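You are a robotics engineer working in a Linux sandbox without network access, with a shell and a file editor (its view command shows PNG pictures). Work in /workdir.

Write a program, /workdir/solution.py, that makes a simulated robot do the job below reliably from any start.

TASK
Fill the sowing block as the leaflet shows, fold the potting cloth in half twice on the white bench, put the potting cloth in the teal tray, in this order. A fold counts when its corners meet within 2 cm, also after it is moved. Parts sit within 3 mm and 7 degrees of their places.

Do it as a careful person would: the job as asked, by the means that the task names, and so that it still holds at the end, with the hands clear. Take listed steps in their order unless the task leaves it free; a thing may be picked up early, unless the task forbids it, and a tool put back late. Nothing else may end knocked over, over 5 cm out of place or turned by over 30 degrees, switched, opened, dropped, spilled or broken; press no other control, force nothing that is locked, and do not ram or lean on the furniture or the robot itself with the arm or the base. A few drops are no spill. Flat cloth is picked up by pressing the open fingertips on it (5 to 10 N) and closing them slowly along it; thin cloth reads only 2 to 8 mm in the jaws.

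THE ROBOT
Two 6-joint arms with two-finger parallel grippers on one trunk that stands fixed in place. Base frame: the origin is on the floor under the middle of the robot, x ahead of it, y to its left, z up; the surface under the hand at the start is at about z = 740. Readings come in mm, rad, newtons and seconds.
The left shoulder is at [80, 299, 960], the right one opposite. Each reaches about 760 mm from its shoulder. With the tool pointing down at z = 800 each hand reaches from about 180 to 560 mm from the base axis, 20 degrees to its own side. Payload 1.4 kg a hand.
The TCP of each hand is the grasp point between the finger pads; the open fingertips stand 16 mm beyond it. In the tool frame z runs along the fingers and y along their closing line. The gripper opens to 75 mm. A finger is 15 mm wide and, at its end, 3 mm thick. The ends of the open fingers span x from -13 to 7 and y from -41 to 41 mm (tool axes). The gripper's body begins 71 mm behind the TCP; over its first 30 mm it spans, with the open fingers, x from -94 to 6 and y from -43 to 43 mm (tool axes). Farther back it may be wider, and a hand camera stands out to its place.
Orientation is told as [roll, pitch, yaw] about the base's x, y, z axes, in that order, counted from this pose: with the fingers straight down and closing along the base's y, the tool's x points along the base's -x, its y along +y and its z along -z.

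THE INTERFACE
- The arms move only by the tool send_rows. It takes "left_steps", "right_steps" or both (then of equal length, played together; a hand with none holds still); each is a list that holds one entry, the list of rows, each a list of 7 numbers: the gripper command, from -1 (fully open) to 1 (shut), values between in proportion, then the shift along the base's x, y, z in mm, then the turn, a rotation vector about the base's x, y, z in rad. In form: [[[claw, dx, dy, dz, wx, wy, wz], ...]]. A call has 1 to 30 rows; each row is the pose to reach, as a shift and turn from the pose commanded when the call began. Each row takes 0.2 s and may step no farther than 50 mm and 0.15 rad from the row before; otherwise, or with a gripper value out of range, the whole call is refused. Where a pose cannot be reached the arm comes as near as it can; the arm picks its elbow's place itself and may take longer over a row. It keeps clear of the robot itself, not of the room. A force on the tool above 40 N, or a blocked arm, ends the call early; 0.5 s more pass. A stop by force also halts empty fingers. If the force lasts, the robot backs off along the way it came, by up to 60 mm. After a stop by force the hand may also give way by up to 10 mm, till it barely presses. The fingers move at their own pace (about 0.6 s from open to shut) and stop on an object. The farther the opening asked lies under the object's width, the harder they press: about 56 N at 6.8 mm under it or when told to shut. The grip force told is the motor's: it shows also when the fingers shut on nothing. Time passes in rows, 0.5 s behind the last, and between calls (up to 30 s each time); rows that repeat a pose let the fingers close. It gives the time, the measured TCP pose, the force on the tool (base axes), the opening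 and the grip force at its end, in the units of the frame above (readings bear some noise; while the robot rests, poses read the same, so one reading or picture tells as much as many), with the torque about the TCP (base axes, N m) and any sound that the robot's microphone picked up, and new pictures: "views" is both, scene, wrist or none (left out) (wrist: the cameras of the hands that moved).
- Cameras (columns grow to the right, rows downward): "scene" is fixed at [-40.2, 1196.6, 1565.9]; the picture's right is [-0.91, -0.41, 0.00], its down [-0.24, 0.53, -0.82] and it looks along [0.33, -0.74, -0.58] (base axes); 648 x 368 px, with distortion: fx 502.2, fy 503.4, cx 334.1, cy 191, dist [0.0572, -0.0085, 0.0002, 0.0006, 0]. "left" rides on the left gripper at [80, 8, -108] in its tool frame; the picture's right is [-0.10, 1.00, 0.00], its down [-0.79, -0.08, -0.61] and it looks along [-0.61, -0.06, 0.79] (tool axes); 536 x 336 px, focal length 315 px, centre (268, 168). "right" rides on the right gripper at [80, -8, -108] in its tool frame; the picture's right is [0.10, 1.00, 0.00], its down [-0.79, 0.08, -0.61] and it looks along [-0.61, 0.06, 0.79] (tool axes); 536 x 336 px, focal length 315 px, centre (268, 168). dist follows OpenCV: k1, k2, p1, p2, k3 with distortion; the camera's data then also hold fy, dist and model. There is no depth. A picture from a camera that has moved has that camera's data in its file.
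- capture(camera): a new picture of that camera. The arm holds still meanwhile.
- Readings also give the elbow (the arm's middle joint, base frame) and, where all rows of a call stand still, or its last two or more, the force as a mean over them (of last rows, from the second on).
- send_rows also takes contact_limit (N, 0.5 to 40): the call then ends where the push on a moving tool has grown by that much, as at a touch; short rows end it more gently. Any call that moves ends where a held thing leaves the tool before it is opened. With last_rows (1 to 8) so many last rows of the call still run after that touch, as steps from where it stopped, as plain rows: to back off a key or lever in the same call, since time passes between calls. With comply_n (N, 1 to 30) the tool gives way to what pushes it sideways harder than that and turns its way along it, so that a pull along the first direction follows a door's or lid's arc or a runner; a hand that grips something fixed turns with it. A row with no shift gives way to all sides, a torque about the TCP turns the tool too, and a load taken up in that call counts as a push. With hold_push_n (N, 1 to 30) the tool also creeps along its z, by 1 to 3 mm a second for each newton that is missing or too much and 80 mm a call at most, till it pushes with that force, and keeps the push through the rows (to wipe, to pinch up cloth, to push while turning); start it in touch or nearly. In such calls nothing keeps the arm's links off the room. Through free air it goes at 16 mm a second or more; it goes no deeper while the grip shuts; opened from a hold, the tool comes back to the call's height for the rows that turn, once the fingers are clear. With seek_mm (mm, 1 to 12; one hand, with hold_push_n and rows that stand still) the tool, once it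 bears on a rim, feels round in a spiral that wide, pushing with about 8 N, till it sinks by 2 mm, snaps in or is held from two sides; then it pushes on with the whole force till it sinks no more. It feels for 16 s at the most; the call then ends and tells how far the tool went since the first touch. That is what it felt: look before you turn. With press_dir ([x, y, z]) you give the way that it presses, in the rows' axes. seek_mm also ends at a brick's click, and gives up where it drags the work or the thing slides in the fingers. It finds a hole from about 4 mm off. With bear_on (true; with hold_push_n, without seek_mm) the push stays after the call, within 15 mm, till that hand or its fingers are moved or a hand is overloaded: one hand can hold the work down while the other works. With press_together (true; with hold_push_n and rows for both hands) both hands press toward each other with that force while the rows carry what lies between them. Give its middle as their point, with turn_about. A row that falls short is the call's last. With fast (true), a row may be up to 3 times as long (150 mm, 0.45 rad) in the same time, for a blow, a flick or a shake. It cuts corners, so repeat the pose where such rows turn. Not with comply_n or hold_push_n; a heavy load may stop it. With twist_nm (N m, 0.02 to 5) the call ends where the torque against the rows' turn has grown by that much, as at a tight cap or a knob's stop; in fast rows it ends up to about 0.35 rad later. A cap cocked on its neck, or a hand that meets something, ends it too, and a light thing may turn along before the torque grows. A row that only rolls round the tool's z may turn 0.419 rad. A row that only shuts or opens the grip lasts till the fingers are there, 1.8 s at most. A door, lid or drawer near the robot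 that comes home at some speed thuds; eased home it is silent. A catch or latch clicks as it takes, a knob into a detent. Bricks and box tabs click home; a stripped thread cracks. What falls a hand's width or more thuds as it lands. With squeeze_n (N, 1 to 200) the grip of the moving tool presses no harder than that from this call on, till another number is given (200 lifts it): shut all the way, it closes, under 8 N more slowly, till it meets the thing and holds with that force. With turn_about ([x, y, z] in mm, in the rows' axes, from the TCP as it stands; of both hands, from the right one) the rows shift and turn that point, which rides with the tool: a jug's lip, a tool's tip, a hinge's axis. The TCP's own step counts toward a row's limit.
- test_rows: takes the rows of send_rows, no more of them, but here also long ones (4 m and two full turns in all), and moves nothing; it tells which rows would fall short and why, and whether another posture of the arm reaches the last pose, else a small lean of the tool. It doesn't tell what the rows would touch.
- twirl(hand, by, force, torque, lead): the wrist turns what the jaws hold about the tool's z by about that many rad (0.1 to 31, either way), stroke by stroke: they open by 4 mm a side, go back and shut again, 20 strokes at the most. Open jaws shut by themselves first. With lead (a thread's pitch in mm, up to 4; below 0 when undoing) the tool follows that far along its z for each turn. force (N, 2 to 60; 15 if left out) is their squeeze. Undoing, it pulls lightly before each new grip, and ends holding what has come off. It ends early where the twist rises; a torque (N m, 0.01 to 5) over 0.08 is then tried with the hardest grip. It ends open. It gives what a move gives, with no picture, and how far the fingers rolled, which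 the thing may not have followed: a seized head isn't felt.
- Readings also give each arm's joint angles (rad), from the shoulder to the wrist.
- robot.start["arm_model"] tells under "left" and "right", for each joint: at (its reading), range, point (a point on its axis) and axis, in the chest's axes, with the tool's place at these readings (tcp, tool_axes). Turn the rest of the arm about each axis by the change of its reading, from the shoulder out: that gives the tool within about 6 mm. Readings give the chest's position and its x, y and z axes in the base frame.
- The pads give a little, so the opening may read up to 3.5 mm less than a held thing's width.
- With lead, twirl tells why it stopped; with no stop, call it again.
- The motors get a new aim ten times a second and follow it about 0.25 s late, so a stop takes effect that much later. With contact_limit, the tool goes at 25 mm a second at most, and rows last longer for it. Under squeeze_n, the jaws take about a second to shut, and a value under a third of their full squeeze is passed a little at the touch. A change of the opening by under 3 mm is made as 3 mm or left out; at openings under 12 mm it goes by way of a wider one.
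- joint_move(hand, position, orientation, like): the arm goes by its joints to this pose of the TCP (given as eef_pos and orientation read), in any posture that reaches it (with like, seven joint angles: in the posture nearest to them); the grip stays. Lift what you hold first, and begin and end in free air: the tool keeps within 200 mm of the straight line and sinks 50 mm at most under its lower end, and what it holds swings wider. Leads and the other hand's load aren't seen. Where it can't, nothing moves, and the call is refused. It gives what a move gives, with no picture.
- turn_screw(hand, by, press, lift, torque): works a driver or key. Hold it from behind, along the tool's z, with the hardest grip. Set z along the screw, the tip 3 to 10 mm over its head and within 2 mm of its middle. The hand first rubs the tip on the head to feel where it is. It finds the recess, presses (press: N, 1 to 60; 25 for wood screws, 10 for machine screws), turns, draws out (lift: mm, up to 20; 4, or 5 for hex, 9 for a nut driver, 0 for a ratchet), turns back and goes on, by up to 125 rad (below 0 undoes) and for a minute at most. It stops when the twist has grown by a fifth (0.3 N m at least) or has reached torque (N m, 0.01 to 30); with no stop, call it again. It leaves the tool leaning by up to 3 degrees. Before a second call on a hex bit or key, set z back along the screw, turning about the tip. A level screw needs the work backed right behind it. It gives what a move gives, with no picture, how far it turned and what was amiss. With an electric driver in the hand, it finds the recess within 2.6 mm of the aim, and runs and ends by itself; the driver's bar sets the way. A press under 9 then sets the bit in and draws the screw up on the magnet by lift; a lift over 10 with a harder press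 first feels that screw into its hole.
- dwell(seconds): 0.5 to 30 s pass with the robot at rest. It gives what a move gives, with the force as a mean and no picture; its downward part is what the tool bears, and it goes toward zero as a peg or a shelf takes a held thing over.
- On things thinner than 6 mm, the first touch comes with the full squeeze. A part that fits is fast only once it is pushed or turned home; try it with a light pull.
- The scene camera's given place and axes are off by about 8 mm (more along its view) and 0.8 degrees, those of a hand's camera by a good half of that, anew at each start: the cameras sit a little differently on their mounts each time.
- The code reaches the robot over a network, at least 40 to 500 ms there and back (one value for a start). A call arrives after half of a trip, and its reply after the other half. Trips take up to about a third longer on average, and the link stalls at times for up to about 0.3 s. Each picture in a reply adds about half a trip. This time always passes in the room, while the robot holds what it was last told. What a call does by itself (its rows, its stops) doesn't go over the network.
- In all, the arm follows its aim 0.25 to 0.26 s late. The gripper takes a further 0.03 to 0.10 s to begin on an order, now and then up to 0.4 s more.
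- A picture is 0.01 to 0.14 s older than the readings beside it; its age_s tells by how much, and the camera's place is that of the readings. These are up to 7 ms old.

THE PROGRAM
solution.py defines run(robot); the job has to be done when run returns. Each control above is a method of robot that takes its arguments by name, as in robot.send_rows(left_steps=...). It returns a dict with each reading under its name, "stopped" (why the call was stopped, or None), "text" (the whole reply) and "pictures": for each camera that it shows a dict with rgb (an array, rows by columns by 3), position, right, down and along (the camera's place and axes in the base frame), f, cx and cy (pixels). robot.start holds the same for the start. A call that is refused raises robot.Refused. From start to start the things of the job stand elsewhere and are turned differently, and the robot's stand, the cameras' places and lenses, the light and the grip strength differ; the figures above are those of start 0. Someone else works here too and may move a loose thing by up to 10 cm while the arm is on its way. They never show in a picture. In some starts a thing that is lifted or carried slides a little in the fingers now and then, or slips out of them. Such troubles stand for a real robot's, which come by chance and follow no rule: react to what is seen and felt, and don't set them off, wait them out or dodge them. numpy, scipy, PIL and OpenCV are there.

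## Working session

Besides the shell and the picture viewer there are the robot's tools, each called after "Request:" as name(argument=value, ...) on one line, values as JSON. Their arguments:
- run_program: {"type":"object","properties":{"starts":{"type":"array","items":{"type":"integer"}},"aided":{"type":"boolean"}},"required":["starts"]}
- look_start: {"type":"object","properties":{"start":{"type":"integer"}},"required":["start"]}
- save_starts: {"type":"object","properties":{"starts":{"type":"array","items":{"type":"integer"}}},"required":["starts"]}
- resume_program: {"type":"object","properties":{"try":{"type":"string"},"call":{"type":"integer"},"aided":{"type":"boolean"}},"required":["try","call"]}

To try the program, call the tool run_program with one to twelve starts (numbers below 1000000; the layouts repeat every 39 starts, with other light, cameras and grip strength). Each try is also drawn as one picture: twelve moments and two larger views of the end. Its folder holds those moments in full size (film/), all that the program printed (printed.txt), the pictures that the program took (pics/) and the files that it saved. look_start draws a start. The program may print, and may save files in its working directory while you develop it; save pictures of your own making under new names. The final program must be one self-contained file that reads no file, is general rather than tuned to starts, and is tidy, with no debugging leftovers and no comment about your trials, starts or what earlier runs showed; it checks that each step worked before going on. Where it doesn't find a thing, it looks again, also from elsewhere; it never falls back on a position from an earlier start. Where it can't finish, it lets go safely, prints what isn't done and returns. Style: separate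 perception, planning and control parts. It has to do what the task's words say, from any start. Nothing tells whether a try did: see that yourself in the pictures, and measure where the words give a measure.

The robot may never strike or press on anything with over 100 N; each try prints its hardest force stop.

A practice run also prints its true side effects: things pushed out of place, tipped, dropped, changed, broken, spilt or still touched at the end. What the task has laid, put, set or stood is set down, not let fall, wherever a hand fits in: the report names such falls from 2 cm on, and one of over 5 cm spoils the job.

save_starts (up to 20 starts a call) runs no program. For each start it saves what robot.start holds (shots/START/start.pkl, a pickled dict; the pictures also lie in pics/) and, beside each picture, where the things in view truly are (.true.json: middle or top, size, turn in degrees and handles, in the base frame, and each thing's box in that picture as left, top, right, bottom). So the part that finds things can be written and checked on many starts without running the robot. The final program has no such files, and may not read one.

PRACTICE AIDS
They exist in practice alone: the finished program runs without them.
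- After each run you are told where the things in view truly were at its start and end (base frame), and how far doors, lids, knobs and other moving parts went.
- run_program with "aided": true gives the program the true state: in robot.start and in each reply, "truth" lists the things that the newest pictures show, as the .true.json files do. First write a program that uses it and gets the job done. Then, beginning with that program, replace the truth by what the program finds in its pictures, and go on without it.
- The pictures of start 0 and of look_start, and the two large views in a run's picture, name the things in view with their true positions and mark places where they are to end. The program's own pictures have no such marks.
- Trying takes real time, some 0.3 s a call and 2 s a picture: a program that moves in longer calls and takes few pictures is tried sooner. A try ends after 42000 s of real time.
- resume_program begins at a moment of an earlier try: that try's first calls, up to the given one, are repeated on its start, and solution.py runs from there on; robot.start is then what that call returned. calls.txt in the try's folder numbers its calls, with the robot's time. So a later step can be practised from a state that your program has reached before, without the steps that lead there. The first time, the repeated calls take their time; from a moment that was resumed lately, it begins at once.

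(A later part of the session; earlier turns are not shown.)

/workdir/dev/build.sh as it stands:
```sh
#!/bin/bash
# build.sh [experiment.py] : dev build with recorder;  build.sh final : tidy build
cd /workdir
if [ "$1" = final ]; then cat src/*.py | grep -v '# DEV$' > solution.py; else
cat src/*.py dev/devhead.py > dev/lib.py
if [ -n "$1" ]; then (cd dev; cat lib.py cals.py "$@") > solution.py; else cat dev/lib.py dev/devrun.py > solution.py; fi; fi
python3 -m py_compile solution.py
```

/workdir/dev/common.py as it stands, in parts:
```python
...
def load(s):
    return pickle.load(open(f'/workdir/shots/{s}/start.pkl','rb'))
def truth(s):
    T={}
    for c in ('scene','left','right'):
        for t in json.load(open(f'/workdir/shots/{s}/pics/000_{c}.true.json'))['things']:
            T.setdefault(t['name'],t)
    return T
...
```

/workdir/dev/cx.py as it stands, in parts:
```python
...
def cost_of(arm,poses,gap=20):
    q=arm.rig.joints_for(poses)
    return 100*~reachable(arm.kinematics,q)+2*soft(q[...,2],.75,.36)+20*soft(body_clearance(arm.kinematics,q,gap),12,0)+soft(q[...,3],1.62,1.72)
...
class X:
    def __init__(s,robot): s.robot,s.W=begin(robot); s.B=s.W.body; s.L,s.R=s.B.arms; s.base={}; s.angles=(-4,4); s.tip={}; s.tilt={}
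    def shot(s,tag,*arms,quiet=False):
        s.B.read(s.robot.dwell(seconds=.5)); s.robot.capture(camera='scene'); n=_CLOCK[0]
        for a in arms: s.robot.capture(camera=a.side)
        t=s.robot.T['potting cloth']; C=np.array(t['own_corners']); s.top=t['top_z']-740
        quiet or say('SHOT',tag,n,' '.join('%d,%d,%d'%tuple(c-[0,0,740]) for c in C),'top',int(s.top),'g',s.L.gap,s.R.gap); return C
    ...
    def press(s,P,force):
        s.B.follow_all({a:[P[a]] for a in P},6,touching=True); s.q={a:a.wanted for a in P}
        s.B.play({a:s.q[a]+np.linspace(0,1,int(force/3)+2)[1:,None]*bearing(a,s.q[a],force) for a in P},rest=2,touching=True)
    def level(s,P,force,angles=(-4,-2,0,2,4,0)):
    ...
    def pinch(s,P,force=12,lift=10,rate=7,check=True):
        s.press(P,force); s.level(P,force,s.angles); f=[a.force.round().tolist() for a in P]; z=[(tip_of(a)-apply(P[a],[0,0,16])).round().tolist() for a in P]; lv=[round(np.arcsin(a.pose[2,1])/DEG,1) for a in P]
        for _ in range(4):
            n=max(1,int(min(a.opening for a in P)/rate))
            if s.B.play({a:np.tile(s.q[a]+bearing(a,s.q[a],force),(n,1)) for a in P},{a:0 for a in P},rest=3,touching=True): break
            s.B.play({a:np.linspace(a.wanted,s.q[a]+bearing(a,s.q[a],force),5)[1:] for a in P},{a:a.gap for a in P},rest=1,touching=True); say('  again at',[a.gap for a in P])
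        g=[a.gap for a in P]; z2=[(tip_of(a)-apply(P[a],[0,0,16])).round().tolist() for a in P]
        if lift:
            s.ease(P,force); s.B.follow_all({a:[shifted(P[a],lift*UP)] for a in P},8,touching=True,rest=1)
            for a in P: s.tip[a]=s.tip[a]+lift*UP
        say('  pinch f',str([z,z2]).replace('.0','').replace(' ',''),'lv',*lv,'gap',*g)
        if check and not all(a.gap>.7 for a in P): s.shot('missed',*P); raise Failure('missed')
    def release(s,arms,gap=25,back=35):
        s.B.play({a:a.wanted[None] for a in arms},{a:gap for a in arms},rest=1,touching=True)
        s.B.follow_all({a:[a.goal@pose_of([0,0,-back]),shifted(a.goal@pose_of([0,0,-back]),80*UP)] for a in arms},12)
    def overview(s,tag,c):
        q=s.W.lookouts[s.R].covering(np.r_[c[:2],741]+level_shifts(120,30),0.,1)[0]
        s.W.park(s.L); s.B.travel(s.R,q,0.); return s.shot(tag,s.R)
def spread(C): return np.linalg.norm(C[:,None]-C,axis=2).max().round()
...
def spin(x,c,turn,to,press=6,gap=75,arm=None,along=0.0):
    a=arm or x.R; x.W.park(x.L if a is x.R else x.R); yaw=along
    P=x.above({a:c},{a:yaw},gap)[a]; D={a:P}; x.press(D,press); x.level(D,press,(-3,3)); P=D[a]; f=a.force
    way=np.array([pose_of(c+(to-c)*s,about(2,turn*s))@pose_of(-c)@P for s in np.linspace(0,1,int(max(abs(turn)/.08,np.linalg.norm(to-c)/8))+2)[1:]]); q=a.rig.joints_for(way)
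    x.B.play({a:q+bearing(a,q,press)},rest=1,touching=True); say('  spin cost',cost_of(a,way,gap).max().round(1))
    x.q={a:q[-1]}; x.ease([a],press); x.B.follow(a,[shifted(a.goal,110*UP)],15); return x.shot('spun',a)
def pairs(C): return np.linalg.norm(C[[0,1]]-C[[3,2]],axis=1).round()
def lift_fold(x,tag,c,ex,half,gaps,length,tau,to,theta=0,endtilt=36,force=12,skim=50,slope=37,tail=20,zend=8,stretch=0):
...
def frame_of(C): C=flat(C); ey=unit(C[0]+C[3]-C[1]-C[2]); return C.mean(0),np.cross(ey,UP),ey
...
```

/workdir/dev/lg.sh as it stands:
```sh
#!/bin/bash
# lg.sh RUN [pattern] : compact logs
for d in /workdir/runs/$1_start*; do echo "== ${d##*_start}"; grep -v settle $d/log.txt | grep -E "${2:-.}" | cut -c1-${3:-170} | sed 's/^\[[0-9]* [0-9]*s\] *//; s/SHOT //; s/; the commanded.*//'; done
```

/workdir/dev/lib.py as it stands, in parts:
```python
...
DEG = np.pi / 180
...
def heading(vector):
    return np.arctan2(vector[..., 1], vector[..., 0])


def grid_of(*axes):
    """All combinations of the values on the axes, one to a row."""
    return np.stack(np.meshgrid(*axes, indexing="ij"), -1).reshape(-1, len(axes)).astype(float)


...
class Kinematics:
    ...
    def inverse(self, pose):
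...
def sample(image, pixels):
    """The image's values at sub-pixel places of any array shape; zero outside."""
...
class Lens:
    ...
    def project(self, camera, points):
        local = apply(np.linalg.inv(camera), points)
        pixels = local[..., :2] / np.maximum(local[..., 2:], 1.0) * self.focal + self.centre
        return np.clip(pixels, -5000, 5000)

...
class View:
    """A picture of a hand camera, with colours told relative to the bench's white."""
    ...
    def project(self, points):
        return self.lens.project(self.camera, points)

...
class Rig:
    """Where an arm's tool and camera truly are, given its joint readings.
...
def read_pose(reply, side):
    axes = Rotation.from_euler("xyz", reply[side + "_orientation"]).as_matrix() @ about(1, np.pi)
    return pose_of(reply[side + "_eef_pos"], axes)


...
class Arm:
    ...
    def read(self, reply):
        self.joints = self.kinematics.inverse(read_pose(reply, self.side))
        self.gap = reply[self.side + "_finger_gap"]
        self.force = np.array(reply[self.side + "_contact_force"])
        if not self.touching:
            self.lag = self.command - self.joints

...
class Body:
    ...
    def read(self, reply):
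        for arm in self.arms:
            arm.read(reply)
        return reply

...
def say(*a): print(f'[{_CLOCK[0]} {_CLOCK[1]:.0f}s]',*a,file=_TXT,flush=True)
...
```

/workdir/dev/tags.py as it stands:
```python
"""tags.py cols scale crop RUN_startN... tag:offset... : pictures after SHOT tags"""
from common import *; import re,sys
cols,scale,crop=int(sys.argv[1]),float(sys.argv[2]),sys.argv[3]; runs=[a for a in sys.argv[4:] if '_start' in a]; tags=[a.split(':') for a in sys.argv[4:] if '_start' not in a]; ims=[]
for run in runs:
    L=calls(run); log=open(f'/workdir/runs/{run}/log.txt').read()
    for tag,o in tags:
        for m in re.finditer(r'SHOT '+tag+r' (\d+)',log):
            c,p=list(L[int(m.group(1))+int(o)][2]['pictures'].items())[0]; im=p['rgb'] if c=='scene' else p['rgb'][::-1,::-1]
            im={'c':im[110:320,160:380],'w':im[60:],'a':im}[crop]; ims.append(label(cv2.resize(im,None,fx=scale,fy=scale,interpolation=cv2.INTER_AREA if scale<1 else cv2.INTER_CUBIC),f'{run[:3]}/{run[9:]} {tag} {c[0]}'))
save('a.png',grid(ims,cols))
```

```bash
cd /workdir/dev; python3 - <<'E'
from common import *
for s in (16,55,94,133,172,211,250):
    st=load(s); T=truth(s); print(s,st['left_eef_pos'],st['right_eef_pos'],T['potting cloth']['own_corners'],T.get('teal tray',{}).get('top'),T['white bench']['top'])
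print(T['potting cloth'])
E
```

```text
16 [309.1, 319.4, 998.0] [272.6, -13.8, 964.1] [[187.0, 54.0, 742.0], [221.0, -268.0, 741.0], [562.0, -238.0, 741.0], [528.0, 84.0, 741.0]] [497.0, -458.0, 744.0] [498.0, -50.0, 740.0]
55 [306.4, 332.4, 962.6] [271.2, -32.1, 963.8] [[187.0, 54.0, 742.0], [221.0, -268.0, 741.0], [562.0, -238.0, 741.0], [528.0, 84.0, 741.0]] None [498.0, -50.0, 740.0]
94 [301.1, 256.2, 1007.0] [272.5, -20.0, 964.7] [[187.0, 54.0, 742.0], [221.0, -268.0, 741.0], [562.0, -238.0, 741.0], [528.0, 84.0, 741.0]] None [498.0, -50.0, 740.0]
133 [279.7, 277.1, 1012.9] [270.4, -42.4, 964.1] [[187.0, 54.0, 742.0], [221.0, -268.0, 741.0], [562.0, -238.0, 741.0], [528.0, 84.0, 741.0]] [497.0, -458.0, 744.0] [498.0, -50.0, 740.0]
172 [293.9, 264.8, 963.2] [272.3, -21.1, 964.4] [[187.0, 54.0, 742.0], [221.0, -268.0, 741.0], [562.0, -238.0, 741.0], [528.0, 84.0, 741.0]] None [498.0, -50.0, 740.0]
211 [303.7, 253.7, 1011.5] [272.3, -23.4, 964.2] [[187.0, 54.0, 742.0], [221.0, -268.0, 741.0], [562.0, -238.0, 741.0], [528.0, 84.0, 741.0]] None [498.0, -50.0, 740.0]
250 [324.6, 272.0, 963.4] [271.2, -31.9, 964.3] [[187.0, 54.0, 742.0], [221.0, -268.0, 741.0], [562.0, -238.0, 741.0], [528.0, 84.0, 741.0]] None [498.0, -50.0, 740.0]
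{'name': 'potting cloth', 'centre': [379.0, -95.0, 741.0], 'corners': [[221.0, -268.0, 741.0], [562.0, -238.0, 741.0], [528.0, 84.0, 741.0], [187.0, 54.0, 742.0]], 'top_z': 743.0, 'own_corners': [[187.0, 54.0, 742.0], [221.0, -268.0, 741.0], [562.0, -238.0, 741.0], [528.0, 84.0, 741.0]], 'lies_open': 1.0, 'box': [328, 143, 448, 226]}
```

```bash
cd /workdir && python3 dev/mkcal.py && python3 - <<'E'
p='dev/cx.py'; s=open(p).read()
s=s.replace("s.angles=(-4,4); s.tip={}","s.angles=(); s.roll=0; s.shut=0; s.opts={}; s.tip={}")
s=s.replace("C=np.array(t['own_corners']);","C=np.roll(t['own_corners'],s.roll,0);")
s=s.replace("s.press(P,force); s.level(P,force,s.angles);","s.press(P,force); s.angles and s.level(P,force,s.angles);")
s=s.replace("n=max(1,int(min(a.opening for a in P)/rate))","n=max(1,int((min(a.opening for a in P)-s.shut)/rate))").replace("{a:0 for a in P},rest=3,touching=True): break","{a:s.shut for a in P},rest=3,touching=True,**s.opts): break")
s=s.replace("x.press(D,press); x.level(D,press,(-3,3)); P=D[a]","x.press(D,press); P=D[a]")
s=s.replace("say('  spin cost',cost_of(a,way,gap).max().round(1))","cost_of(a,way,gap).max()>5 and say('  spin cost',cost_of(a,way,gap).max().round(1))")
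s+='''
FARM={16:(309.1,319.4),55:(306.4,332.4),94:(301.1,256.2),133:(279.7,277.1),172:(293.9,264.8),211:(303.7,253.7),250:(324.6,272.0)}
def number(x): return next((k for k,v in FARM.items() if np.abs(np.array(x.robot.start['left_eef_pos'][:2])-v).max()<1.5),x.W.number)
'''
open(p,'w').write(s)
E
cat > dev/x6.py <<'E'
V={16:dict(shift=9.5),55:dict(shift=-9.5),94:dict(swap=1,g1=66),133:dict(swap=1,g1=66,shut=12),172:dict(swap=1,g1=74,squeeze=6),211:dict(swap=1,g1=48)}
def run(robot):
    x=X(robot); v=dict(V[number(x)]); say(v); y=-85; edge=x.robot.T['white bench']['top'][0]-345; X1=max(edge+35,285); L,R=x.L,x.R; swap=v.get('swap',0); A,B=(162,171) if swap else (171,162)
    try:
        x.roll=swap; to=np.array([400,-95,741]); c,ex,ey=frame_of(x.shot('start'))
        for k in range(3):
            C=spin(x,c,-heading(ex),to,along=20*DEG+heading(ex)/2); c,ex,ey=frame_of(C)
            if abs(heading(ex))<6*DEG: break
        x.shut=v.get('shut',0); x.opts={'squeeze_n':v['squeeze']} if 'squeeze' in v else {}
        lift_fold(x,'1',c,ex,B-30,(v.get('g1',48),)*2,A,12,[X1,y]); x.release([x.L,x.R],30); C=x.shot('fold1',x.R); c,ex,ey=frame_of(C); say('RESULT1',np.round([(C[0]-C[3])@ex,(C[0]-C[3])@ey,(C[1]-C[2])@ex,(C[1]-C[2])@ey]))
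        x.shut=0; x.opts={'squeeze_n':200} if 'squeeze' in v else {}
        for k in range(2):
            C=spin(x,c-ex*(A/2-2),90*DEG-heading(ex),np.array([max(edge+165,380),y,741]),along=10*DEG-30*DEG*(k==0),press=10); c,ex,ey=frame_of(C); say('RESULT spin',pairs(C),round(heading(ex)/DEG))
            if abs(heading(ex)-90*DEG)<7*DEG: break
        C=lift_fold(x,'2',c-ex*(A/2-6)-ey*v.get('shift',0),-ey,55,(48,48),B,28,[max(X1,310),y]); say('RESULT2 held',spread(C))
        x.release([L,R]); C=x.shot('fold2',L,R); say('RESULT2',spread(C)); x.overview('over',C.mean(0)-[80,80,0])
    except Exception: say('FAILED',traceback.format_exc()[-300:]); x.shot('end',x.R)
E
dev/build.sh cx.py x6.py
```

```text
[2, 4, 6, 7, 10, 11, 12, 13, 14, 16, 23, 30, 36]
```

Request:
run_program(starts=[16,55,94,133,172,211], aided=true)

```text
start 16: the program ran to its end; ended at 152 s after 106 calls; force stops 0; side effects: none; picture: runs/035_start16/film.png
truly, at the start (base frame, mm): sowing block middle [499.0, 247.0, 754.0], turned -96.0 degrees; red seed tube middle [197.0, 170.0, 769.0], turned -68.0 degrees; yellow seed tube middle [308.0, 392.0, 769.0], turned 50.0 degrees; blue seed tube middle [356.0, 390.0, 769.0], turned -172.0 degrees; green seed tube middle [210.0, 452.0, 769.0], turned -107.0 degrees; purple seed tube middle [184.0, 294.0, 769.0], turned -54.0 degrees; soil tamper middle [307.0, 143.0, 775.0], turned 129.0 degrees; dust blower middle [359.0, 301.0, 782.0], turned -43.0 degrees; leaf brush middle [221.0, 356.0, 781.0], turned 102.0 degrees; dropper bottle middle [277.0, 293.0, 780.0], turned -9.0 degrees; seedling dibber middle [312.0, 219.0, 784.0], turned -116.0 degrees; potting cloth middle [379.0, -95.0, 741.0], its own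 corners [[187.0, 54.0, 742.0], [221.0, -268.0, 741.0], [562.0, -238.0, 741.0], [528.0, 84.0, 741.0]], 100% lying open; white bench top [498.0, -50.0, 740.0], turned -90.0 degrees; teal tray top [497.0, -458.0, 744.0], turned -101.0 degrees
truly, at the end (base frame, mm): sowing block middle [499.0, 247.0, 754.0], turned -96.0 degrees; red seed tube middle [197.0, 170.0, 769.0], turned -68.0 degrees; yellow seed tube middle [308.0, 392.0, 769.0], turned 50.0 degrees; blue seed tube middle [356.0, 390.0, 769.0], turned -172.0 degrees; green seed tube middle [210.0, 452.0, 769.0], turned -107.0 degrees; purple seed tube middle [184.0, 294.0, 769.0], turned -54.0 degrees; soil tamper middle [307.0, 143.0, 775.0], turned 129.0 degrees; dust blower middle [359.0, 301.0, 782.0], turned -43.0 degrees; leaf brush middle [221.0, 356.0, 781.0], turned 102.0 degrees; dropper bottle middle [277.0, 293.0, 780.0], turned -9.0 degrees; seedling dibber middle [312.0, 219.0, 784.0], turned -116.0 degrees; potting cloth middle [400.0, -130.0, 751.0], its own corners [[405.0, -199.0, 741.0], [502.0, -227.0, 743.0], [458.0, -3.0, 743.0], [461.0, 0.0, 742.0]], 36% lying open; white bench top [498.0, -50.0, 740.0], turned -90.0 degrees; teal tray top [497.0, -458.0, 744.0], turned -101.0 degrees; teal tray middle [497.0, -458.0, 752.0], turned -101.0 degrees; potted blunt-leaved haworthia middle [778.0, -390.0, 778.0], turned -95.0 degrees

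start 55: the program ran to its end; ended at 239 s after 145 calls; force stops 0; side effects: none; picture: runs/035_start55/film.png
truly, at the start (base frame, mm): sowing block middle [499.0, 247.0, 754.0], turned -96.0 degrees; red seed tube middle [197.0, 170.0, 769.0], turned -68.0 degrees; yellow seed tube middle [308.0, 392.0, 769.0], turned 50.0 degrees; blue seed tube middle [356.0, 390.0, 769.0], turned -172.0 degrees; green seed tube middle [210.0, 452.0, 769.0], turned -107.0 degrees; purple seed tube middle [184.0, 294.0, 769.0], turned -54.0 degrees; soil tamper middle [307.0, 143.0, 775.0], turned 129.0 degrees; dust blower middle [359.0, 301.0, 782.0], turned -43.0 degrees; leaf brush middle [221.0, 356.0, 781.0], turned 102.0 degrees; dropper bottle middle [277.0, 293.0, 780.0], turned -9.0 degrees; seedling dibber middle [312.0, 219.0, 784.0], turned -116.0 degrees; potting cloth middle [379.0, -95.0, 741.0], its own corners [[187.0, 54.0, 742.0], [221.0, -268.0, 741.0], [562.0, -238.0, 741.0], [528.0, 84.0, 741.0]], 100% lying open; white bench top [498.0, -50.0, 740.0], turned -90.0 degrees; sowing leaflet middle [720.0, 210.0, 873.0], turned -87.0 degrees
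truly, at the end (base frame, mm): sowing block middle [499.0, 247.0, 754.0], turned -96.0 degrees; yellow seed tube middle [308.0, 392.0, 769.0], turned 50.0 degrees; blue seed tube middle [356.0, 390.0, 769.0], turned -172.0 degrees; green seed tube middle [210.0, 452.0, 769.0], turned -107.0 degrees; purple seed tube middle [184.0, 294.0, 769.0], turned -54.0 degrees; soil tamper middle [307.0, 143.0, 775.0], turned 129.0 degrees; dust blower middle [359.0, 301.0, 782.0], turned -43.0 degrees; leaf brush middle [221.0, 356.0, 781.0], turned 102.0 degrees; dropper bottle middle [277.0, 293.0, 780.0], turned -9.0 degrees; seedling dibber middle [312.0, 219.0, 784.0], turned -116.0 degrees; potting cloth middle [387.0, -111.0, 751.0], its own corners [[449.0, -85.0, 741.0], [506.0, -100.0, 742.0], [478.0, -22.0, 741.0], [441.0, -38.0, 741.0]], 32% lying open; white bench top [498.0, -50.0, 740.0], turned -90.0 degrees; teal tray top [497.0, -458.0, 744.0], turned -101.0 degrees; teal tray middle [497.0, -458.0, 752.0], turned -101.0 degrees

start 94: the program ran to its end; ended at 141 s after 94 calls; force stops 0; side effects: potting cloth is still touched; picture: runs/035_start94/film.png
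truly, at the start (base frame, mm): sowing block middle [499.0, 247.0, 754.0], turned -96.0 degrees; red seed tube middle [197.0, 170.0, 769.0], turned -68.0 degrees; yellow seed tube middle [308.0, 392.0, 769.0], turned 50.0 degrees; blue seed tube middle [356.0, 390.0, 769.0], turned -172.0 degrees; green seed tube middle [210.0, 452.0, 769.0], turned -107.0 degrees; purple seed tube middle [184.0, 294.0, 769.0], turned -54.0 degrees; soil tamper middle [307.0, 143.0, 775.0], turned 129.0 degrees; dust blower middle [359.0, 301.0, 782.0], turned -43.0 degrees; leaf brush middle [221.0, 356.0, 781.0], turned 102.0 degrees; dropper bottle middle [277.0, 293.0, 780.0], turned -9.0 degrees; seedling dibber middle [312.0, 219.0, 784.0], turned -116.0 degrees; potting cloth middle [379.0, -95.0, 741.0], its own corners [[187.0, 54.0, 742.0], [221.0, -268.0, 741.0], [562.0, -238.0, 741.0], [528.0, 84.0, 741.0]], 100% lying open; white bench top [498.0, -50.0, 740.0], turned -90.0 degrees
truly, at the end (base frame, mm): sowing block middle [499.0, 247.0, 754.0], turned -96.0 degrees; red seed tube middle [197.0, 170.0, 769.0], turned -68.0 degrees; yellow seed tube middle [308.0, 392.0, 769.0], turned 50.0 degrees; blue seed tube middle [356.0, 390.0, 769.0], turned -172.0 degrees; green seed tube middle [210.0, 452.0, 769.0], turned -107.0 degrees; purple seed tube middle [184.0, 294.0, 769.0], turned -54.0 degrees; soil tamper middle [307.0, 143.0, 775.0], turned 129.0 degrees; dust blower middle [359.0, 301.0, 782.0], turned -43.0 degrees; leaf brush middle [221.0, 356.0, 781.0], turned 102.0 degrees; dropper bottle middle [277.0, 293.0, 780.0], turned -9.0 degrees; seedling dibber middle [312.0, 219.0, 784.0], turned -116.0 degrees; potting cloth middle [411.0, -90.0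, 747.0], its own corners [[243.0, -152.0, 742.0], [448.0, -267.0, 741.0], [561.0, 36.0, 741.0], [278.0, 42.0, 741.0]], 66% lying open; white bench top [498.0, -50.0, 740.0], turned -90.0 degrees; teal tray top [497.0, -458.0, 744.0], turned -101.0 degrees; teal tray middle [497.0, -458.0, 752.0], turned -101.0 degrees; sowing leaflet middle [720.0, 210.0, 873.0], turned -87.0 degrees

start 133: the program ran to its end; ended at 261 s after 142 calls; force stops 0; side effects: none; picture: runs/035_start133/film.png
truly, at the start (base frame, mm): sowing block middle [499.0, 247.0, 754.0], turned -96.0 degrees; red seed tube middle [197.0, 170.0, 769.0], turned -68.0 degrees; yellow seed tube middle [308.0, 392.0, 769.0], turned 50.0 degrees; blue seed tube middle [356.0, 390.0, 769.0], turned -172.0 degrees; green seed tube middle [210.0, 452.0, 769.0], turned -107.0 degrees; purple seed tube middle [184.0, 294.0, 769.0], turned -54.0 degrees; soil tamper middle [307.0, 143.0, 775.0], turned 129.0 degrees; dust blower middle [359.0, 301.0, 782.0], turned -43.0 degrees; leaf brush middle [221.0, 356.0, 781.0], turned 102.0 degrees; dropper bottle middle [277.0, 293.0, 780.0], turned -9.0 degrees; seedling dibber middle [312.0, 219.0, 784.0], turned -116.0 degrees; potting cloth middle [379.0, -95.0, 741.0], its own corners [[187.0, 54.0, 742.0], [221.0, -268.0, 741.0], [562.0, -238.0, 741.0], [528.0, 84.0, 741.0]], 100% lying open; white bench top [498.0, -50.0, 740.0], turned -90.0 degrees; teal tray top [497.0, -458.0, 744.0], turned -101.0 degrees
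truly, at the end (base frame, mm): sowing block middle [499.0, 247.0, 754.0], turned -96.0 degrees; yellow seed tube middle [308.0, 392.0, 769.0], turned 50.0 degrees; blue seed tube middle [356.0, 390.0, 769.0], turned -172.0 degrees; green seed tube middle [210.0, 452.0, 769.0], turned -107.0 degrees; purple seed tube middle [184.0, 294.0, 769.0], turned -54.0 degrees; soil tamper middle [307.0, 143.0, 775.0], turned 129.0 degrees; dust blower middle [359.0, 301.0, 782.0], turned -43.0 degrees; leaf brush middle [221.0, 356.0, 781.0], turned 102.0 degrees; dropper bottle middle [277.0, 293.0, 780.0], turned -9.0 degrees; seedling dibber middle [312.0, 219.0, 784.0], turned -116.0 degrees; potting cloth middle [426.0, -49.0, 751.0], its own corners [[426.0, -182.0, 741.0], [535.0, -142.0, 742.0], [507.0, 91.0, 741.0], [249.0, -85.0, 741.0]], 47% lying open; white bench top [498.0, -50.0, 740.0], turned -90.0 degrees; teal tray top [497.0, -458.0, 744.0], turned -101.0 degrees; teal tray middle [497.0, -458.0, 752.0], turned -101.0 degrees; sowing leaflet middle [720.0, 210.0, 873.0], turned -87.0 degrees

start 172: the program ran to its end; ended at 324 s after 157 calls; force stops 0; side effects: none; picture: runs/035_start172/film.png
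truly, at the start (base frame, mm): sowing block middle [499.0, 247.0, 754.0], turned -96.0 degrees; red seed tube middle [197.0, 170.0, 769.0], turned -68.0 degrees; yellow seed tube middle [308.0, 392.0, 769.0], turned 50.0 degrees; blue seed tube middle [356.0, 390.0, 769.0], turned -172.0 degrees; green seed tube middle [210.0, 452.0, 769.0], turned -107.0 degrees; purple seed tube middle [184.0, 294.0, 769.0], turned -54.0 degrees; soil tamper middle [307.0, 143.0, 775.0], turned 129.0 degrees; dust blower middle [359.0, 301.0, 782.0], turned -43.0 degrees; leaf brush middle [221.0, 356.0, 781.0], turned 102.0 degrees; dropper bottle middle [277.0, 293.0, 780.0], turned -9.0 degrees; seedling dibber middle [312.0, 219.0, 784.0], turned -116.0 degrees; potting cloth middle [379.0, -95.0, 741.0], its own corners [[187.0, 54.0, 742.0], [221.0, -268.0, 741.0], [562.0, -238.0, 741.0], [528.0, 84.0, 741.0]], 100% lying open; white bench top [498.0, -50.0, 740.0], turned -90.0 degrees; sowing leaflet middle [720.0, 210.0, 873.0], turned -87.0 degrees
truly, at the end (base frame, mm): sowing block middle [499.0, 247.0, 754.0], turned -96.0 degrees; red seed tube middle [197.0, 170.0, 769.0], turned -68.0 degrees; yellow seed tube middle [308.0, 392.0, 769.0], turned 50.0 degrees; blue seed tube middle [356.0, 390.0, 769.0], turned -172.0 degrees; green seed tube middle [210.0, 452.0, 769.0], turned -107.0 degrees; purple seed tube middle [184.0, 294.0, 769.0], turned -54.0 degrees; soil tamper middle [307.0, 143.0, 775.0], turned 129.0 degrees; dust blower middle [359.0, 301.0, 782.0], turned -43.0 degrees; leaf brush middle [221.0, 356.0, 781.0], turned 102.0 degrees; dropper bottle middle [277.0, 293.0, 780.0], turned -9.0 degrees; seedling dibber middle [312.0, 219.0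, 784.0], turned -116.0 degrees; potting cloth middle [411.0, -32.0, 752.0], its own corners [[450.0, -97.0, 741.0], [470.0, -163.0, 741.0], [479.0, 119.0, 741.0], [266.0, -98.0, 741.0]], 47% lying open; white bench top [498.0, -50.0, 740.0], turned -90.0 degrees; sowing leaflet middle [720.0, 210.0, 873.0], turned -87.0 degrees; teal tray middle [497.0, -458.0, 752.0], turned -101.0 degrees

start 211: the program ran to its end; ended at 148 s after 98 calls; force stops 0; side effects: none; picture: runs/035_start211/film.png
truly, at the start (base frame, mm): sowing block middle [499.0, 247.0, 754.0], turned -96.0 degrees; red seed tube middle [197.0, 170.0, 769.0], turned -68.0 degrees; yellow seed tube middle [308.0, 392.0, 769.0], turned 50.0 degrees; blue seed tube middle [356.0, 390.0, 769.0], turned -172.0 degrees; green seed tube middle [210.0, 452.0, 769.0], turned -107.0 degrees; purple seed tube middle [184.0, 294.0, 769.0], turned -54.0 degrees; soil tamper middle [307.0, 143.0, 775.0], turned 129.0 degrees; dust blower middle [359.0, 301.0, 782.0], turned -43.0 degrees; leaf brush middle [221.0, 356.0, 781.0], turned 102.0 degrees; dropper bottle middle [277.0, 293.0, 780.0], turned -9.0 degrees; seedling dibber middle [312.0, 219.0, 784.0], turned -116.0 degrees; potting cloth middle [379.0, -95.0, 741.0], its own corners [[187.0, 54.0, 742.0], [221.0, -268.0, 741.0], [562.0, -238.0, 741.0], [528.0, 84.0, 741.0]], 100% lying open; white bench top [498.0, -50.0, 740.0], turned -90.0 degrees
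truly, at the end (base frame, mm): sowing block middle [499.0, 247.0, 754.0], turned -96.0 degrees; red seed tube middle [197.0, 170.0, 769.0], turned -68.0 degrees; yellow seed tube middle [308.0, 392.0, 769.0], turned 50.0 degrees; blue seed tube middle [356.0, 390.0, 769.0], turned -172.0 degrees; green seed tube middle [210.0, 452.0, 769.0], turned -107.0 degrees; purple seed tube middle [184.0, 294.0, 769.0], turned -54.0 degrees; soil tamper middle [307.0, 143.0, 775.0], turned 129.0 degrees; dust blower middle [359.0, 301.0, 782.0], turned -43.0 degrees; leaf brush middle [221.0, 356.0, 781.0], turned 102.0 degrees; dropper bottle middle [277.0, 293.0, 780.0], turned -9.0 degrees; seedling dibber middle [312.0, 219.0, 784.0], turned -116.0 degrees; potting cloth middle [404.0, -93.0, 746.0], its own corners [[225.0, -148.0, 742.0], [431.0, -273.0, 741.0], [588.0, -19.0, 741.0], [277.0, 61.0, 741.0]], 71% lying open; white bench top [498.0, -50.0, 740.0], turned -90.0 degrees; teal tray top [497.0, -458.0, 744.0], turned -101.0 degrees; teal tray middle [497.0, -458.0, 752.0], turned -101.0 degrees; sowing leaflet middle [720.0, 210.0, 873.0], turned -87.0 degrees
```

```bash
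cd /workdir && dev/lg.sh 035 '\] (\{|SHOT (spun|pinched|hang|fold)|RESULT|  pinch|FAIL|  again|STOP)' 130; cd dev; python3 tags.py 6 0.5 w 035_start16 035_start55 035_start133 035_start172 spun:1 pinched1:1 pinched2:1 hang2:1
```

```text
== 133
{'swap': 1, 'g1': 66, 'shut': 12}
spun 58 370,101,1 187,-151,2 360,-277,1 600,-126,1 top 33 g 0.0 75.0
spun 69 355,95,1 255,-226,2 454,-251,1 592,-119,2 top 35 g 0.0 75.0
spun 81 292,94,1 280,-244,2 486,-201,1 572,-56,2 top 35 g 0.0 75.0
pinch f [[[1,-1,0],[-3,-1,-2]],[[-9,4,0],[-2,-2,-2]]] lv -0.1 0.4 gap 10.5 12.5
pinched1 95 312,97,1 275,-238,2 482,-207,1 570,-3,1 top 32 g 10.2 11.8
hang1 102 311,97,1 275,-238,2 482,-207,1 570,-3,1 top 32 g 10.2 11.8
fold1 112 311,97,1 275,-238,2 482,-207,1 570,-3,1 top 32 g 30.2 29.8
RESULT1 [-275.   39. -195.  -77.]
spun 127 250,2,1 372,-210,1 508,-184,4 563,28,1 top 38 g 30.2 74.8
RESULT spin [314. 138.] 9
spun 138 249,-85,1 426,-182,1 535,-142,2 507,91,1 top 48 g 30.2 74.8
RESULT spin [312. 116.] 32
FAILED ne 1686, in lift_fold
== 16
{'shift': 9.5}
spun 14 208,58,2 224,-261,1 565,-251,1 546,72,1 top 2 g 75.1 75.1
pinch f [[[-1,1,1],[-2,-0,-1]],[[1,1,1],[-4,-1,-1]]] lv -0.4 0.4 gap 2.4 2.2
pinched1 27 228,63,2 241,-261,1 542,-254,1 528,69,1 top 25 g 2.2 2.2
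hang1 34 515,78,37 513,-244,39 526,-250,39 534,73,46 top 208 g 2.2 2.2
fold1 44 443,75,1 436,-249,1 436,-255,3 442,68,3 top 17 g 30.2 30.0
RESULT1 [ 1.  7. -0.  6.]
spun 56 254,53,1 551,-77,1 557,-79,3 260,49,3 top 18 g 30.2 75.1
RESULT spin [7. 7.] 67
spun 67 216,7,1 539,-24,1 545,-24,3 224,6,3 top 18 g 30.2 75.1
RESULT spin [8. 6.] 85
STOP stopped in row 4 (right hand): the held thing left the tool
again at [16.2, 15.1]
pinch f [[[-0,1,2],[-1,-2,-0]],[[2,-1,1],[-2,-0,-1]]] lv 0.2 0.3 gap 2.2 1.9
pinched2 82 221,1,1 539,-33,1 533,-26,3 249,11,1 top 23 g 1.9 1.9
hang2 89 438,-198,1 531,-215,1 547,-6,43 526,-1,37 top 198 g 1.9 1.9
RESULT2 held 232.0
fold2 99 405,-199,1 502,-227,3 458,-3,3 461,0,2 top 47 g 25.1 24.8
RESULT2 231.0
== 172
{'swap': 1, 'g1': 74, 'squeeze': 6}
spun 56 353,106,1 184,-57,2 373,-296,1 606,-95,1 top 30 g 0.0 74.9
spun 67 293,64,1 213,-110,2 442,-292,1 599,-42,1 top 32 g 0.0 74.9
spun 77 271,44,1 227,-129,2 452,-286,1 588,-17,1 top 36 g 0.0 74.9
pinch f [[[1,-1,-1],[-2,1,-2]],[[-3,1,-1],[-3,1,-2]]] lv 0.2 0.2 gap 61.9 69.2
pinched1 90 271,44,1 227,-129,2 452,-286,1 588,-17,1 top 36 g 0.0 10.3
hang1 97 271,44,1 227,-129,2 452,-286,1 588,-17,1 top 36 g 0.0 0.0
fold1 107 271,44,1 227,-129,2 452,-286,1 588,-17,1 top 36 g 30.0 30.0
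RESULT1 [-317.  -63. -268.   61.]
spun 118 277,-57,1 432,-167,4 470,-226,1 562,57,1 top 45 g 30.0 74.9
RESULT spin [307.  70.] 9
spun 130 266,-98,1 450,-97,1 470,-163,1 479,119,1 top 48 g 30.0 74.9
RESULT spin [304.  69.] 32
STOP stopped in row 24 (right hand): the arm was blocked (forearm on the other arm)
STOP ['left (row 1: the arm would meet the other arm; short by 10.0 mm and 0.035 rad)']
STOP ['left (row 2: the arm would meet the other arm; short by 4.0 mm and 0.017 rad)']
STOP ['left (row 1: the arm would meet the other arm; short by 5.0 mm and 0.017 rad)']
STOP ['left (row 1: the arm would meet the other arm; short by 6.0 mm and 0.017 rad)']
STOP ['left (row 1: the arm would meet the other arm; short by 6.0 mm and 0.017 rad)']
STOP ['left (row 1: the arm would meet the other arm; short by 5.0 mm and 0.017 rad)']
STOP ['left (row 1: the arm would meet the other arm; short by 5.0 mm and 0.017 rad)']
STOP ['right(row 2: the arm would meet the other arm; short by 5.0 mm and 0.0 rad)']
STOP ['right(row 1: the arm would meet the other arm; short by 5.0 mm and 0.017 rad)']
STOP ['right(row 1: the arm would meet the other arm; short by 5.0 mm and 0.017 rad)']
STOP ['right(row 1: the arm would meet the other arm; short by 5.0 mm and 0.017 rad)']
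STOP ['right(row 1: the arm would meet the other arm; short by 5.0 mm and 0.017 rad)']
STOP ['left (row 5: the arm would meet the other arm; short by 7.0 mm and 0.017 rad)']
STOP ['left (row 1: the arm would meet the other arm; short by 9.0 mm and 0.017 rad)']
pinch f [[[15,75,57],[-34,-24,2]],[[15,76,55],[-35,-26,2]]] lv -4.5 -0.9 gap 0.0 0.0
FAILED                               ~~~~~~~^^^^^^^^^
== 211
{'swap': 1, 'g1': 48}
spun 58 351,106,1 179,-92,2 391,-300,1 608,-88,1 top 31 g 0.0 74.8
spun 69 311,85,1 201,-126,2 429,-290,1 600,-61,1 top 29 g 0.0 74.8
spun 80 280,63,1 225,-148,2 431,-273,1 589,-31,1 top 32 g 0.0 74.8
pinch f [[[0,2,-1],[-1,1,-2]],[[-1,3,-1],[-1,0,-2]]] lv -0.3 0.4 gap 0.0 0.0
FAILED                               ~~~~~~~^^^^^^^^^
== 55
{'shift': -9.5}
spun 58 207,56,2 224,-263,1 566,-251,1 544,72,1 top 3 g 0.0 75.0
pinch f [[[-0,1,0],[-1,0,-1]],[[-1,1,0],[-2,-1,-1]]] lv -0.3 0.2 gap 2.5 2.2
pinched1 68 227,61,2 242,-263,1 544,-254,1 525,69,1 top 25 g 2.5 2.0
hang1 75 519,81,40 512,-242,39 523,-247,39 531,76,49 top 209 g 2.5 2.0
fold1 85 441,82,1 440,-242,1 441,-248,3 437,76,3 top 17 g 29.5 30.0
RESULT1 [ 4.  6. -1.  6.]
spun 97 264,63,1 559,-70,1 565,-71,3 268,57,3 top 18 g 29.5 75.0
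RESULT spin [7. 6.] 66
spun 107 218,13,1 538,-21,1 544,-20,3 224,9,3 top 18 g 29.5 75.0
RESULT spin [7. 6.] 84
STOP stopped in row 2 (left hand): the held thing left the tool
again at [31.8, 31.5]
pinch f [[[1,2,0],[-3,-1,-1]],[[-1,-0,-0],[-4,2,-1]]] lv -0.2 0.7 gap 2.0 3.2
pinched2 121 233,-3,1 541,-43,1 530,-28,1 242,-2,2 top 31 g 2.0 3.2
hang2 128 499,-107,4 519,-100,1 543,-22,27 519,-31,56 top 205 g 2.0 3.2
RESULT2 held 89.0
fold2 138 449,-85,1 506,-100,2 478,-22,1 441,-38,1 top 40 g 25.0 25.2
RESULT2 90.0
== 94
{'swap': 1, 'g1': 66}
spun 56 340,107,1 175,-100,2 382,-302,1 607,-71,1 top 29 g 0.0 74.9
spun 66 294,75,1 210,-129,2 401,-280,1 603,-23,1 top 30 g 0.0 74.9
spun 76 265,31,1 243,-152,2 406,-261,1 586,1,1 top 33 g 0.0 74.9
pinch f [[[2,-0,-1],[-2,-0,-1]],[[12,-4,-0],[-2,-2,-1]]] lv 0.4 0.1 gap 2.2 0.0
FAILED                               ~~~~~~~^^^^^^^^^
```

View /workdir/view/a.png

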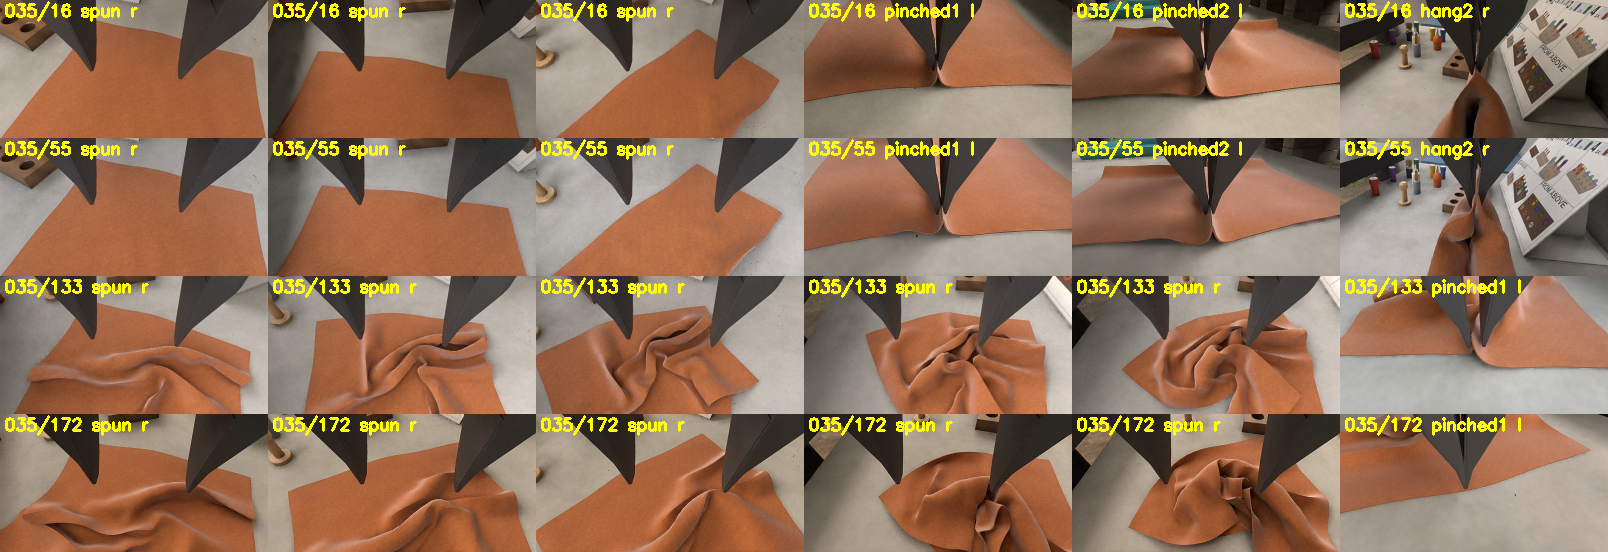

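```bash
cd /workdir/dev; cat > t36.py <<'E'
import re,glob,numpy as np
for p in sorted(glob.glob('/workdir/runs/0[23]*_start*/log.txt')):
    L=open(p).read().split('\n'); i=[k for k,l in enumerate(L) if 'SHOT pinched2' in l]
    if not i or '033' in p: continue
    i=i[0]; j=max(k for k in range(i) if 'SHOT' in L[k])
    def C(l): return np.array([[float(v) for v in t.split(',')] for t in re.findall(r'-?\d+,-?\d+,-?\d+',l)])
    a,b=C(L[j]),C(L[i])
    if len(a)!=4: continue
    ln=lambda c:(np.linalg.norm(c[0]-c[1]),np.linalg.norm(c[3]-c[2]))
    res=[l.split('RESULT2')[1] for l in L if 'RESULT2' in l][-1:]
    print(p.split('/')[-2],L[0].split('] ')[1][:70].replace("'",""),'| draw B,T',np.subtract(ln(a),ln(b)).round(),L[i].split('top')[1],'again' if any('again' in l for l in L[j:i]) else '',res)
E
python3 t36.py
```

```text
024_start10 ({gap: 36, zend: -6, out: 6, swing: 4}, {closing: y, frac | draw B,T [2. 1.]  20 g 35.7 24.0  [' [-67. 289.   7.] [-42. 319.   1.] max 322.0']
024_start11 ({gap: 24, zend: -4, opento: 40, hang: -5, slow: 10}, {clos | draw B,T [0. 1.]  21 g 40.3 1.3  [' [-71. 288.  -6.] [-41. 320.   1.] max 323.0']
024_start16 ({gap: 24, zend: -4, out: 12}, {closing: x, frac: 0.5}) | draw B,T [-5. 13.]  22 g 24.3 1.9  [' [142. 195.   0.] [-67.  33.  12.] max 340.0']
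024_start30 ({gap: 16, hang: -15, slow: 12}, {closing: y, frac: 0}) | draw B,T [-2. 19.]  15 g 15.7 7.7  [' [132. 178.   2.] [-179.   86.   31.] max 334.0']
024_start6 ({gap: 20, out: 10}, {closing: y, frac: 0.5}) | draw B,T [-8.  9.]  22 g 20.0 8.3  [' [128. 175.   1.] [-83.  53.   6.] max 339.0']
026_start10 ({closing: x, gap: 44, d: 8, side: 30, zend: 30}, {closin | draw B,T [13. 21.]  37 g 54.3 3.6  [' [12. 66.  4.] [45. 62.  6.] max 77.0']
026_start12 ({closing: x, gap: 60, d: 8, side: 20, zend: 30}, {closin | draw B,T [7. 1.]  30 g 69.5 2.1  [' [-2. 81. -1.] [149. 174.   0.] max 229.0']
026_start13 ({gap: 60, side: 12, zend: 30}, {closing: y, frac: 0.5, g | draw B,T [-4.  6.]  40 g 70.4 2.0  [' [11. 54.  3.] [ -1. 196.   0.] max 196.0']
026_start16 ({gap: 40, zend: 45}, {closing: x, frac: 0.5, gap: 50}) | draw B,T [-7.  2.]  26 g 50.2 2.2  [' [38. 91.  5.] [-25. 181.   0.] max 183.0']
026_start30 ({gap: 44, side: 30, zend: 25}, {closing: y, frac: 0.25,  | draw B,T [17. 19.]  42 g 54.2 3.1  [' [-33.  54.  -2.] [-14. 125.  -7.] max 126.0']
026_start6 ({gap: 40, zend: 25}, {closing: y, frac: 0.5, gap: 50}) | draw B,T [-18.   5.]  23 g 50.4 2.0  [' [12. 74.  5.] [-23. 207.   0.] max 208.0']
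028_start12 ({mode: steps}, {frac: 0.5, gap: 62, hang: 10}) | draw B,T [29. 39.]  41 g 25.4 9.6  [' 267.0']
028_start16 ({gap: 40, side: 20}, {frac: 0.2}) | draw B,T [47. 62.]  24 g 25.4 10.0  [' 286.0']
028_start6 ({}, {frac: 0.5}) | draw B,T [38. 50.]  34 g 25.3 8.3  [' 198.0']
029_start12 (one, {press: 12}, {theta: 30, gap: 75}) | draw B,T [55. 63.]  36 g 3.9 3.4  [' held 39.0']
029_start6 (one, {}, {theta: 30}) | draw B,T [40. 67.]  34 g 3.4 2.8  [' held 34.0']
030_start12 {y: -90, off: 95, half: 64} | draw B,T [11. 23.]  26 g 1.7 2.3  [' one 149.0']
030_start13 {y: -40, gaps: (62, 62)} | draw B,T [20. 39.]  25 g 2.1 3.0  [' one 75.0']
030_start16 {y: -80, off: 72} | draw B,T [57. 73.]  36 g 3.0 3.0  [' one 33.0']
030_start6 {y: -70} | draw B,T [42. 65.]  38 g 8.0 2.8  [' one 189.0']
032_start12 {y: -95, gaps: (70, 70), force: 15} | draw B,T [32. 42.]  36 g 9.5 3.2 again [' 76.0']
032_start13 {y: -40, off: 93, half: 63, gaps: (62, 62), force: 18} | draw B,T [42. 54.]  37 g 3.1 0.9 again [' 141.0']
032_start16 {y: -80, off: 72, gaps: (60, 60), force: 18, high: 50} | draw B,T [34. 45.]  32 g 10.8 3.0 again [' 91.0']
032_start6 {y: -70, gaps: (60, 60), force: 18} | draw B,T [37. 60.]  37 g 3.1 3.1  [' 33.0']
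035_start16 {shift: 9.5} | draw B,T [ 5. 36.]  23 g 1.9 1.9 again [' 231.0']
035_start55 block 0.95 494 stay 0 misses [0.3] | draw B,T [11. 32.]  31 g 2.0 3.2 again [' 90.0']
```

```bash
cd /workdir; for r in 029_start12 029_start6 030_start16 032_start6 030_start13 032_start12; do echo == $r; grep -E "SHOT (spun|pinched2|hang2|laid2)" runs/$r/log.txt | tail -4 | sed 's/^\[[0-9]* [0-9]*s\] *//; s/SHOT //'; done
```

```text
== 029_start12
spun 52 322,50,1 634,-1,1 643,1,3 325,49,3 top 17 g 25.4 75.0
pinched2 65 351,29,1 611,0,1 614,4,3 357,28,3 top 36 g 3.9 3.4
hang2 70 444,-1,1 489,10,12 494,19,15 440,6,18 top 175 g 3.9 3.4
laid2 75 441,50,1 444,63,2 440,73,2 410,48,2 top 42 g 3.8 3.2
== 029_start6
spun 36 225,43,1 546,9,1 551,17,2 231,44,2 top 17 g 25.2 75.0
pinched2 48 256,43,1 535,-2,1 520,19,1 267,42,2 top 34 g 3.4 2.8
hang2 53 374,12,1 376,12,3 398,26,24 376,16,20 top 180 g 3.4 2.8
laid2 58 373,71,1 375,73,3 362,90,1 344,61,1 top 44 g 3.2 2.7
== 030_start16
spun 53 228,22,1 548,-14,1 555,-14,3 236,20,3 top 18 g 25.4 75.1
pinched2 62 271,27,1 533,-13,1 526,-8,3 280,23,3 top 36 g 3.0 3.0
hang2 69 484,24,30 518,27,35 519,45,52 485,23,50 top 208 g 3.0 3.0
laid2 73 463,-8,2 460,-6,3 440,12,2 430,-3,1 top 35 g 3.0 3.0
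== 032_start6
pinched2 97 237,10,1 523,-3,1 513,5,3 252,6,3 top 37 g 3.1 3.1
hang2 104 515,1,27 520,16,31 530,24,46 512,7,52 top 205 g 2.9 3.1
laid2 108 466,1,1 463,17,1 451,30,1 436,9,1 top 36 g 2.9 3.1
spun 131 513,-57,1 498,-52,1 481,-58,1 493,-79,1 top 29 g 25.1 73.1
== 030_start13
spun 47 322,61,1 644,25,1 650,25,3 328,56,3 top 18 g 25.4 74.7
pinched2 58 347,53,1 648,9,1 639,19,3 356,50,3 top 25 g 2.1 3.0
hang2 65 514,11,1 538,-5,1 543,67,34 509,57,34 top 197 g 2.1 2.9
laid2 69 525,20,1 531,2,1 480,57,3 477,49,1 top 36 g 2.1 3.3
== 032_start12
spun 78 307,3,1 630,-27,1 635,-27,3 314,2,3 top 17 g 25.4 75.0
pinched2 103 320,-13,1 612,-31,1 614,-29,3 334,-11,3 top 36 g 9.5 3.2
hang2 110 524,-78,1 558,-68,1 541,-12,34 531,-22,48 top 197 g 9.6 3.2
laid2 114 516,-76,1 513,-55,8 487,-6,1 464,-21,1 top 34 g 8.8 3.2
```

```bash
cd /workdir/dev; cat > t37.py <<'E'
from common import *
from lib import *
rows=[]
for s in list(range(39))+[55,94,133,172,211,250]:
    st=load(s); T=truth(s); rig=Rig(st,'right'); v=View(st['pictures']['right'],rig,rig.kinematics.inverse(read_pose(st,'right')),75)
    C=np.array(T['potting cloth']['own_corners']); c=C.mean(0); u=grid_of(np.linspace(-.25,.25,21),np.linspace(-.25,.25,21))
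    px=v.project(c+u[:,:1]*(C[1]-C[0])+u[:,1:]*(C[3]-C[0])); ok=sample(cv2.erode(v.free,np.ones((25,25))),px)>.99
    if ok.sum()<20: continue
    rows.append(np.concatenate([np.percentile(sample(a,px)[ok],[10,50,90]) for a in (v.red,v.blue,v.light)]))
rows=np.array(rows); print(len(rows)); print(np.percentile(rows,[0,10,50,90,100],axis=0))
E
python3 t37.py
```

```text
45
[[ 0.36  0.38  0.42 -0.43 -0.4  -0.37  0.59  0.61  0.63]
 [ 0.37  0.4   0.43 -0.42 -0.39 -0.36  0.62  0.65  0.67]
 [ 0.4   0.43  0.45 -0.38 -0.33 -0.28  0.67  0.7   0.72]
 [ 0.44  0.46  0.47 -0.33 -0.27 -0.23  0.73  0.75  0.79]
 [ 0.46  0.47  0.48 -0.31 -0.25 -0.21  0.76  0.79  0.81]]
```

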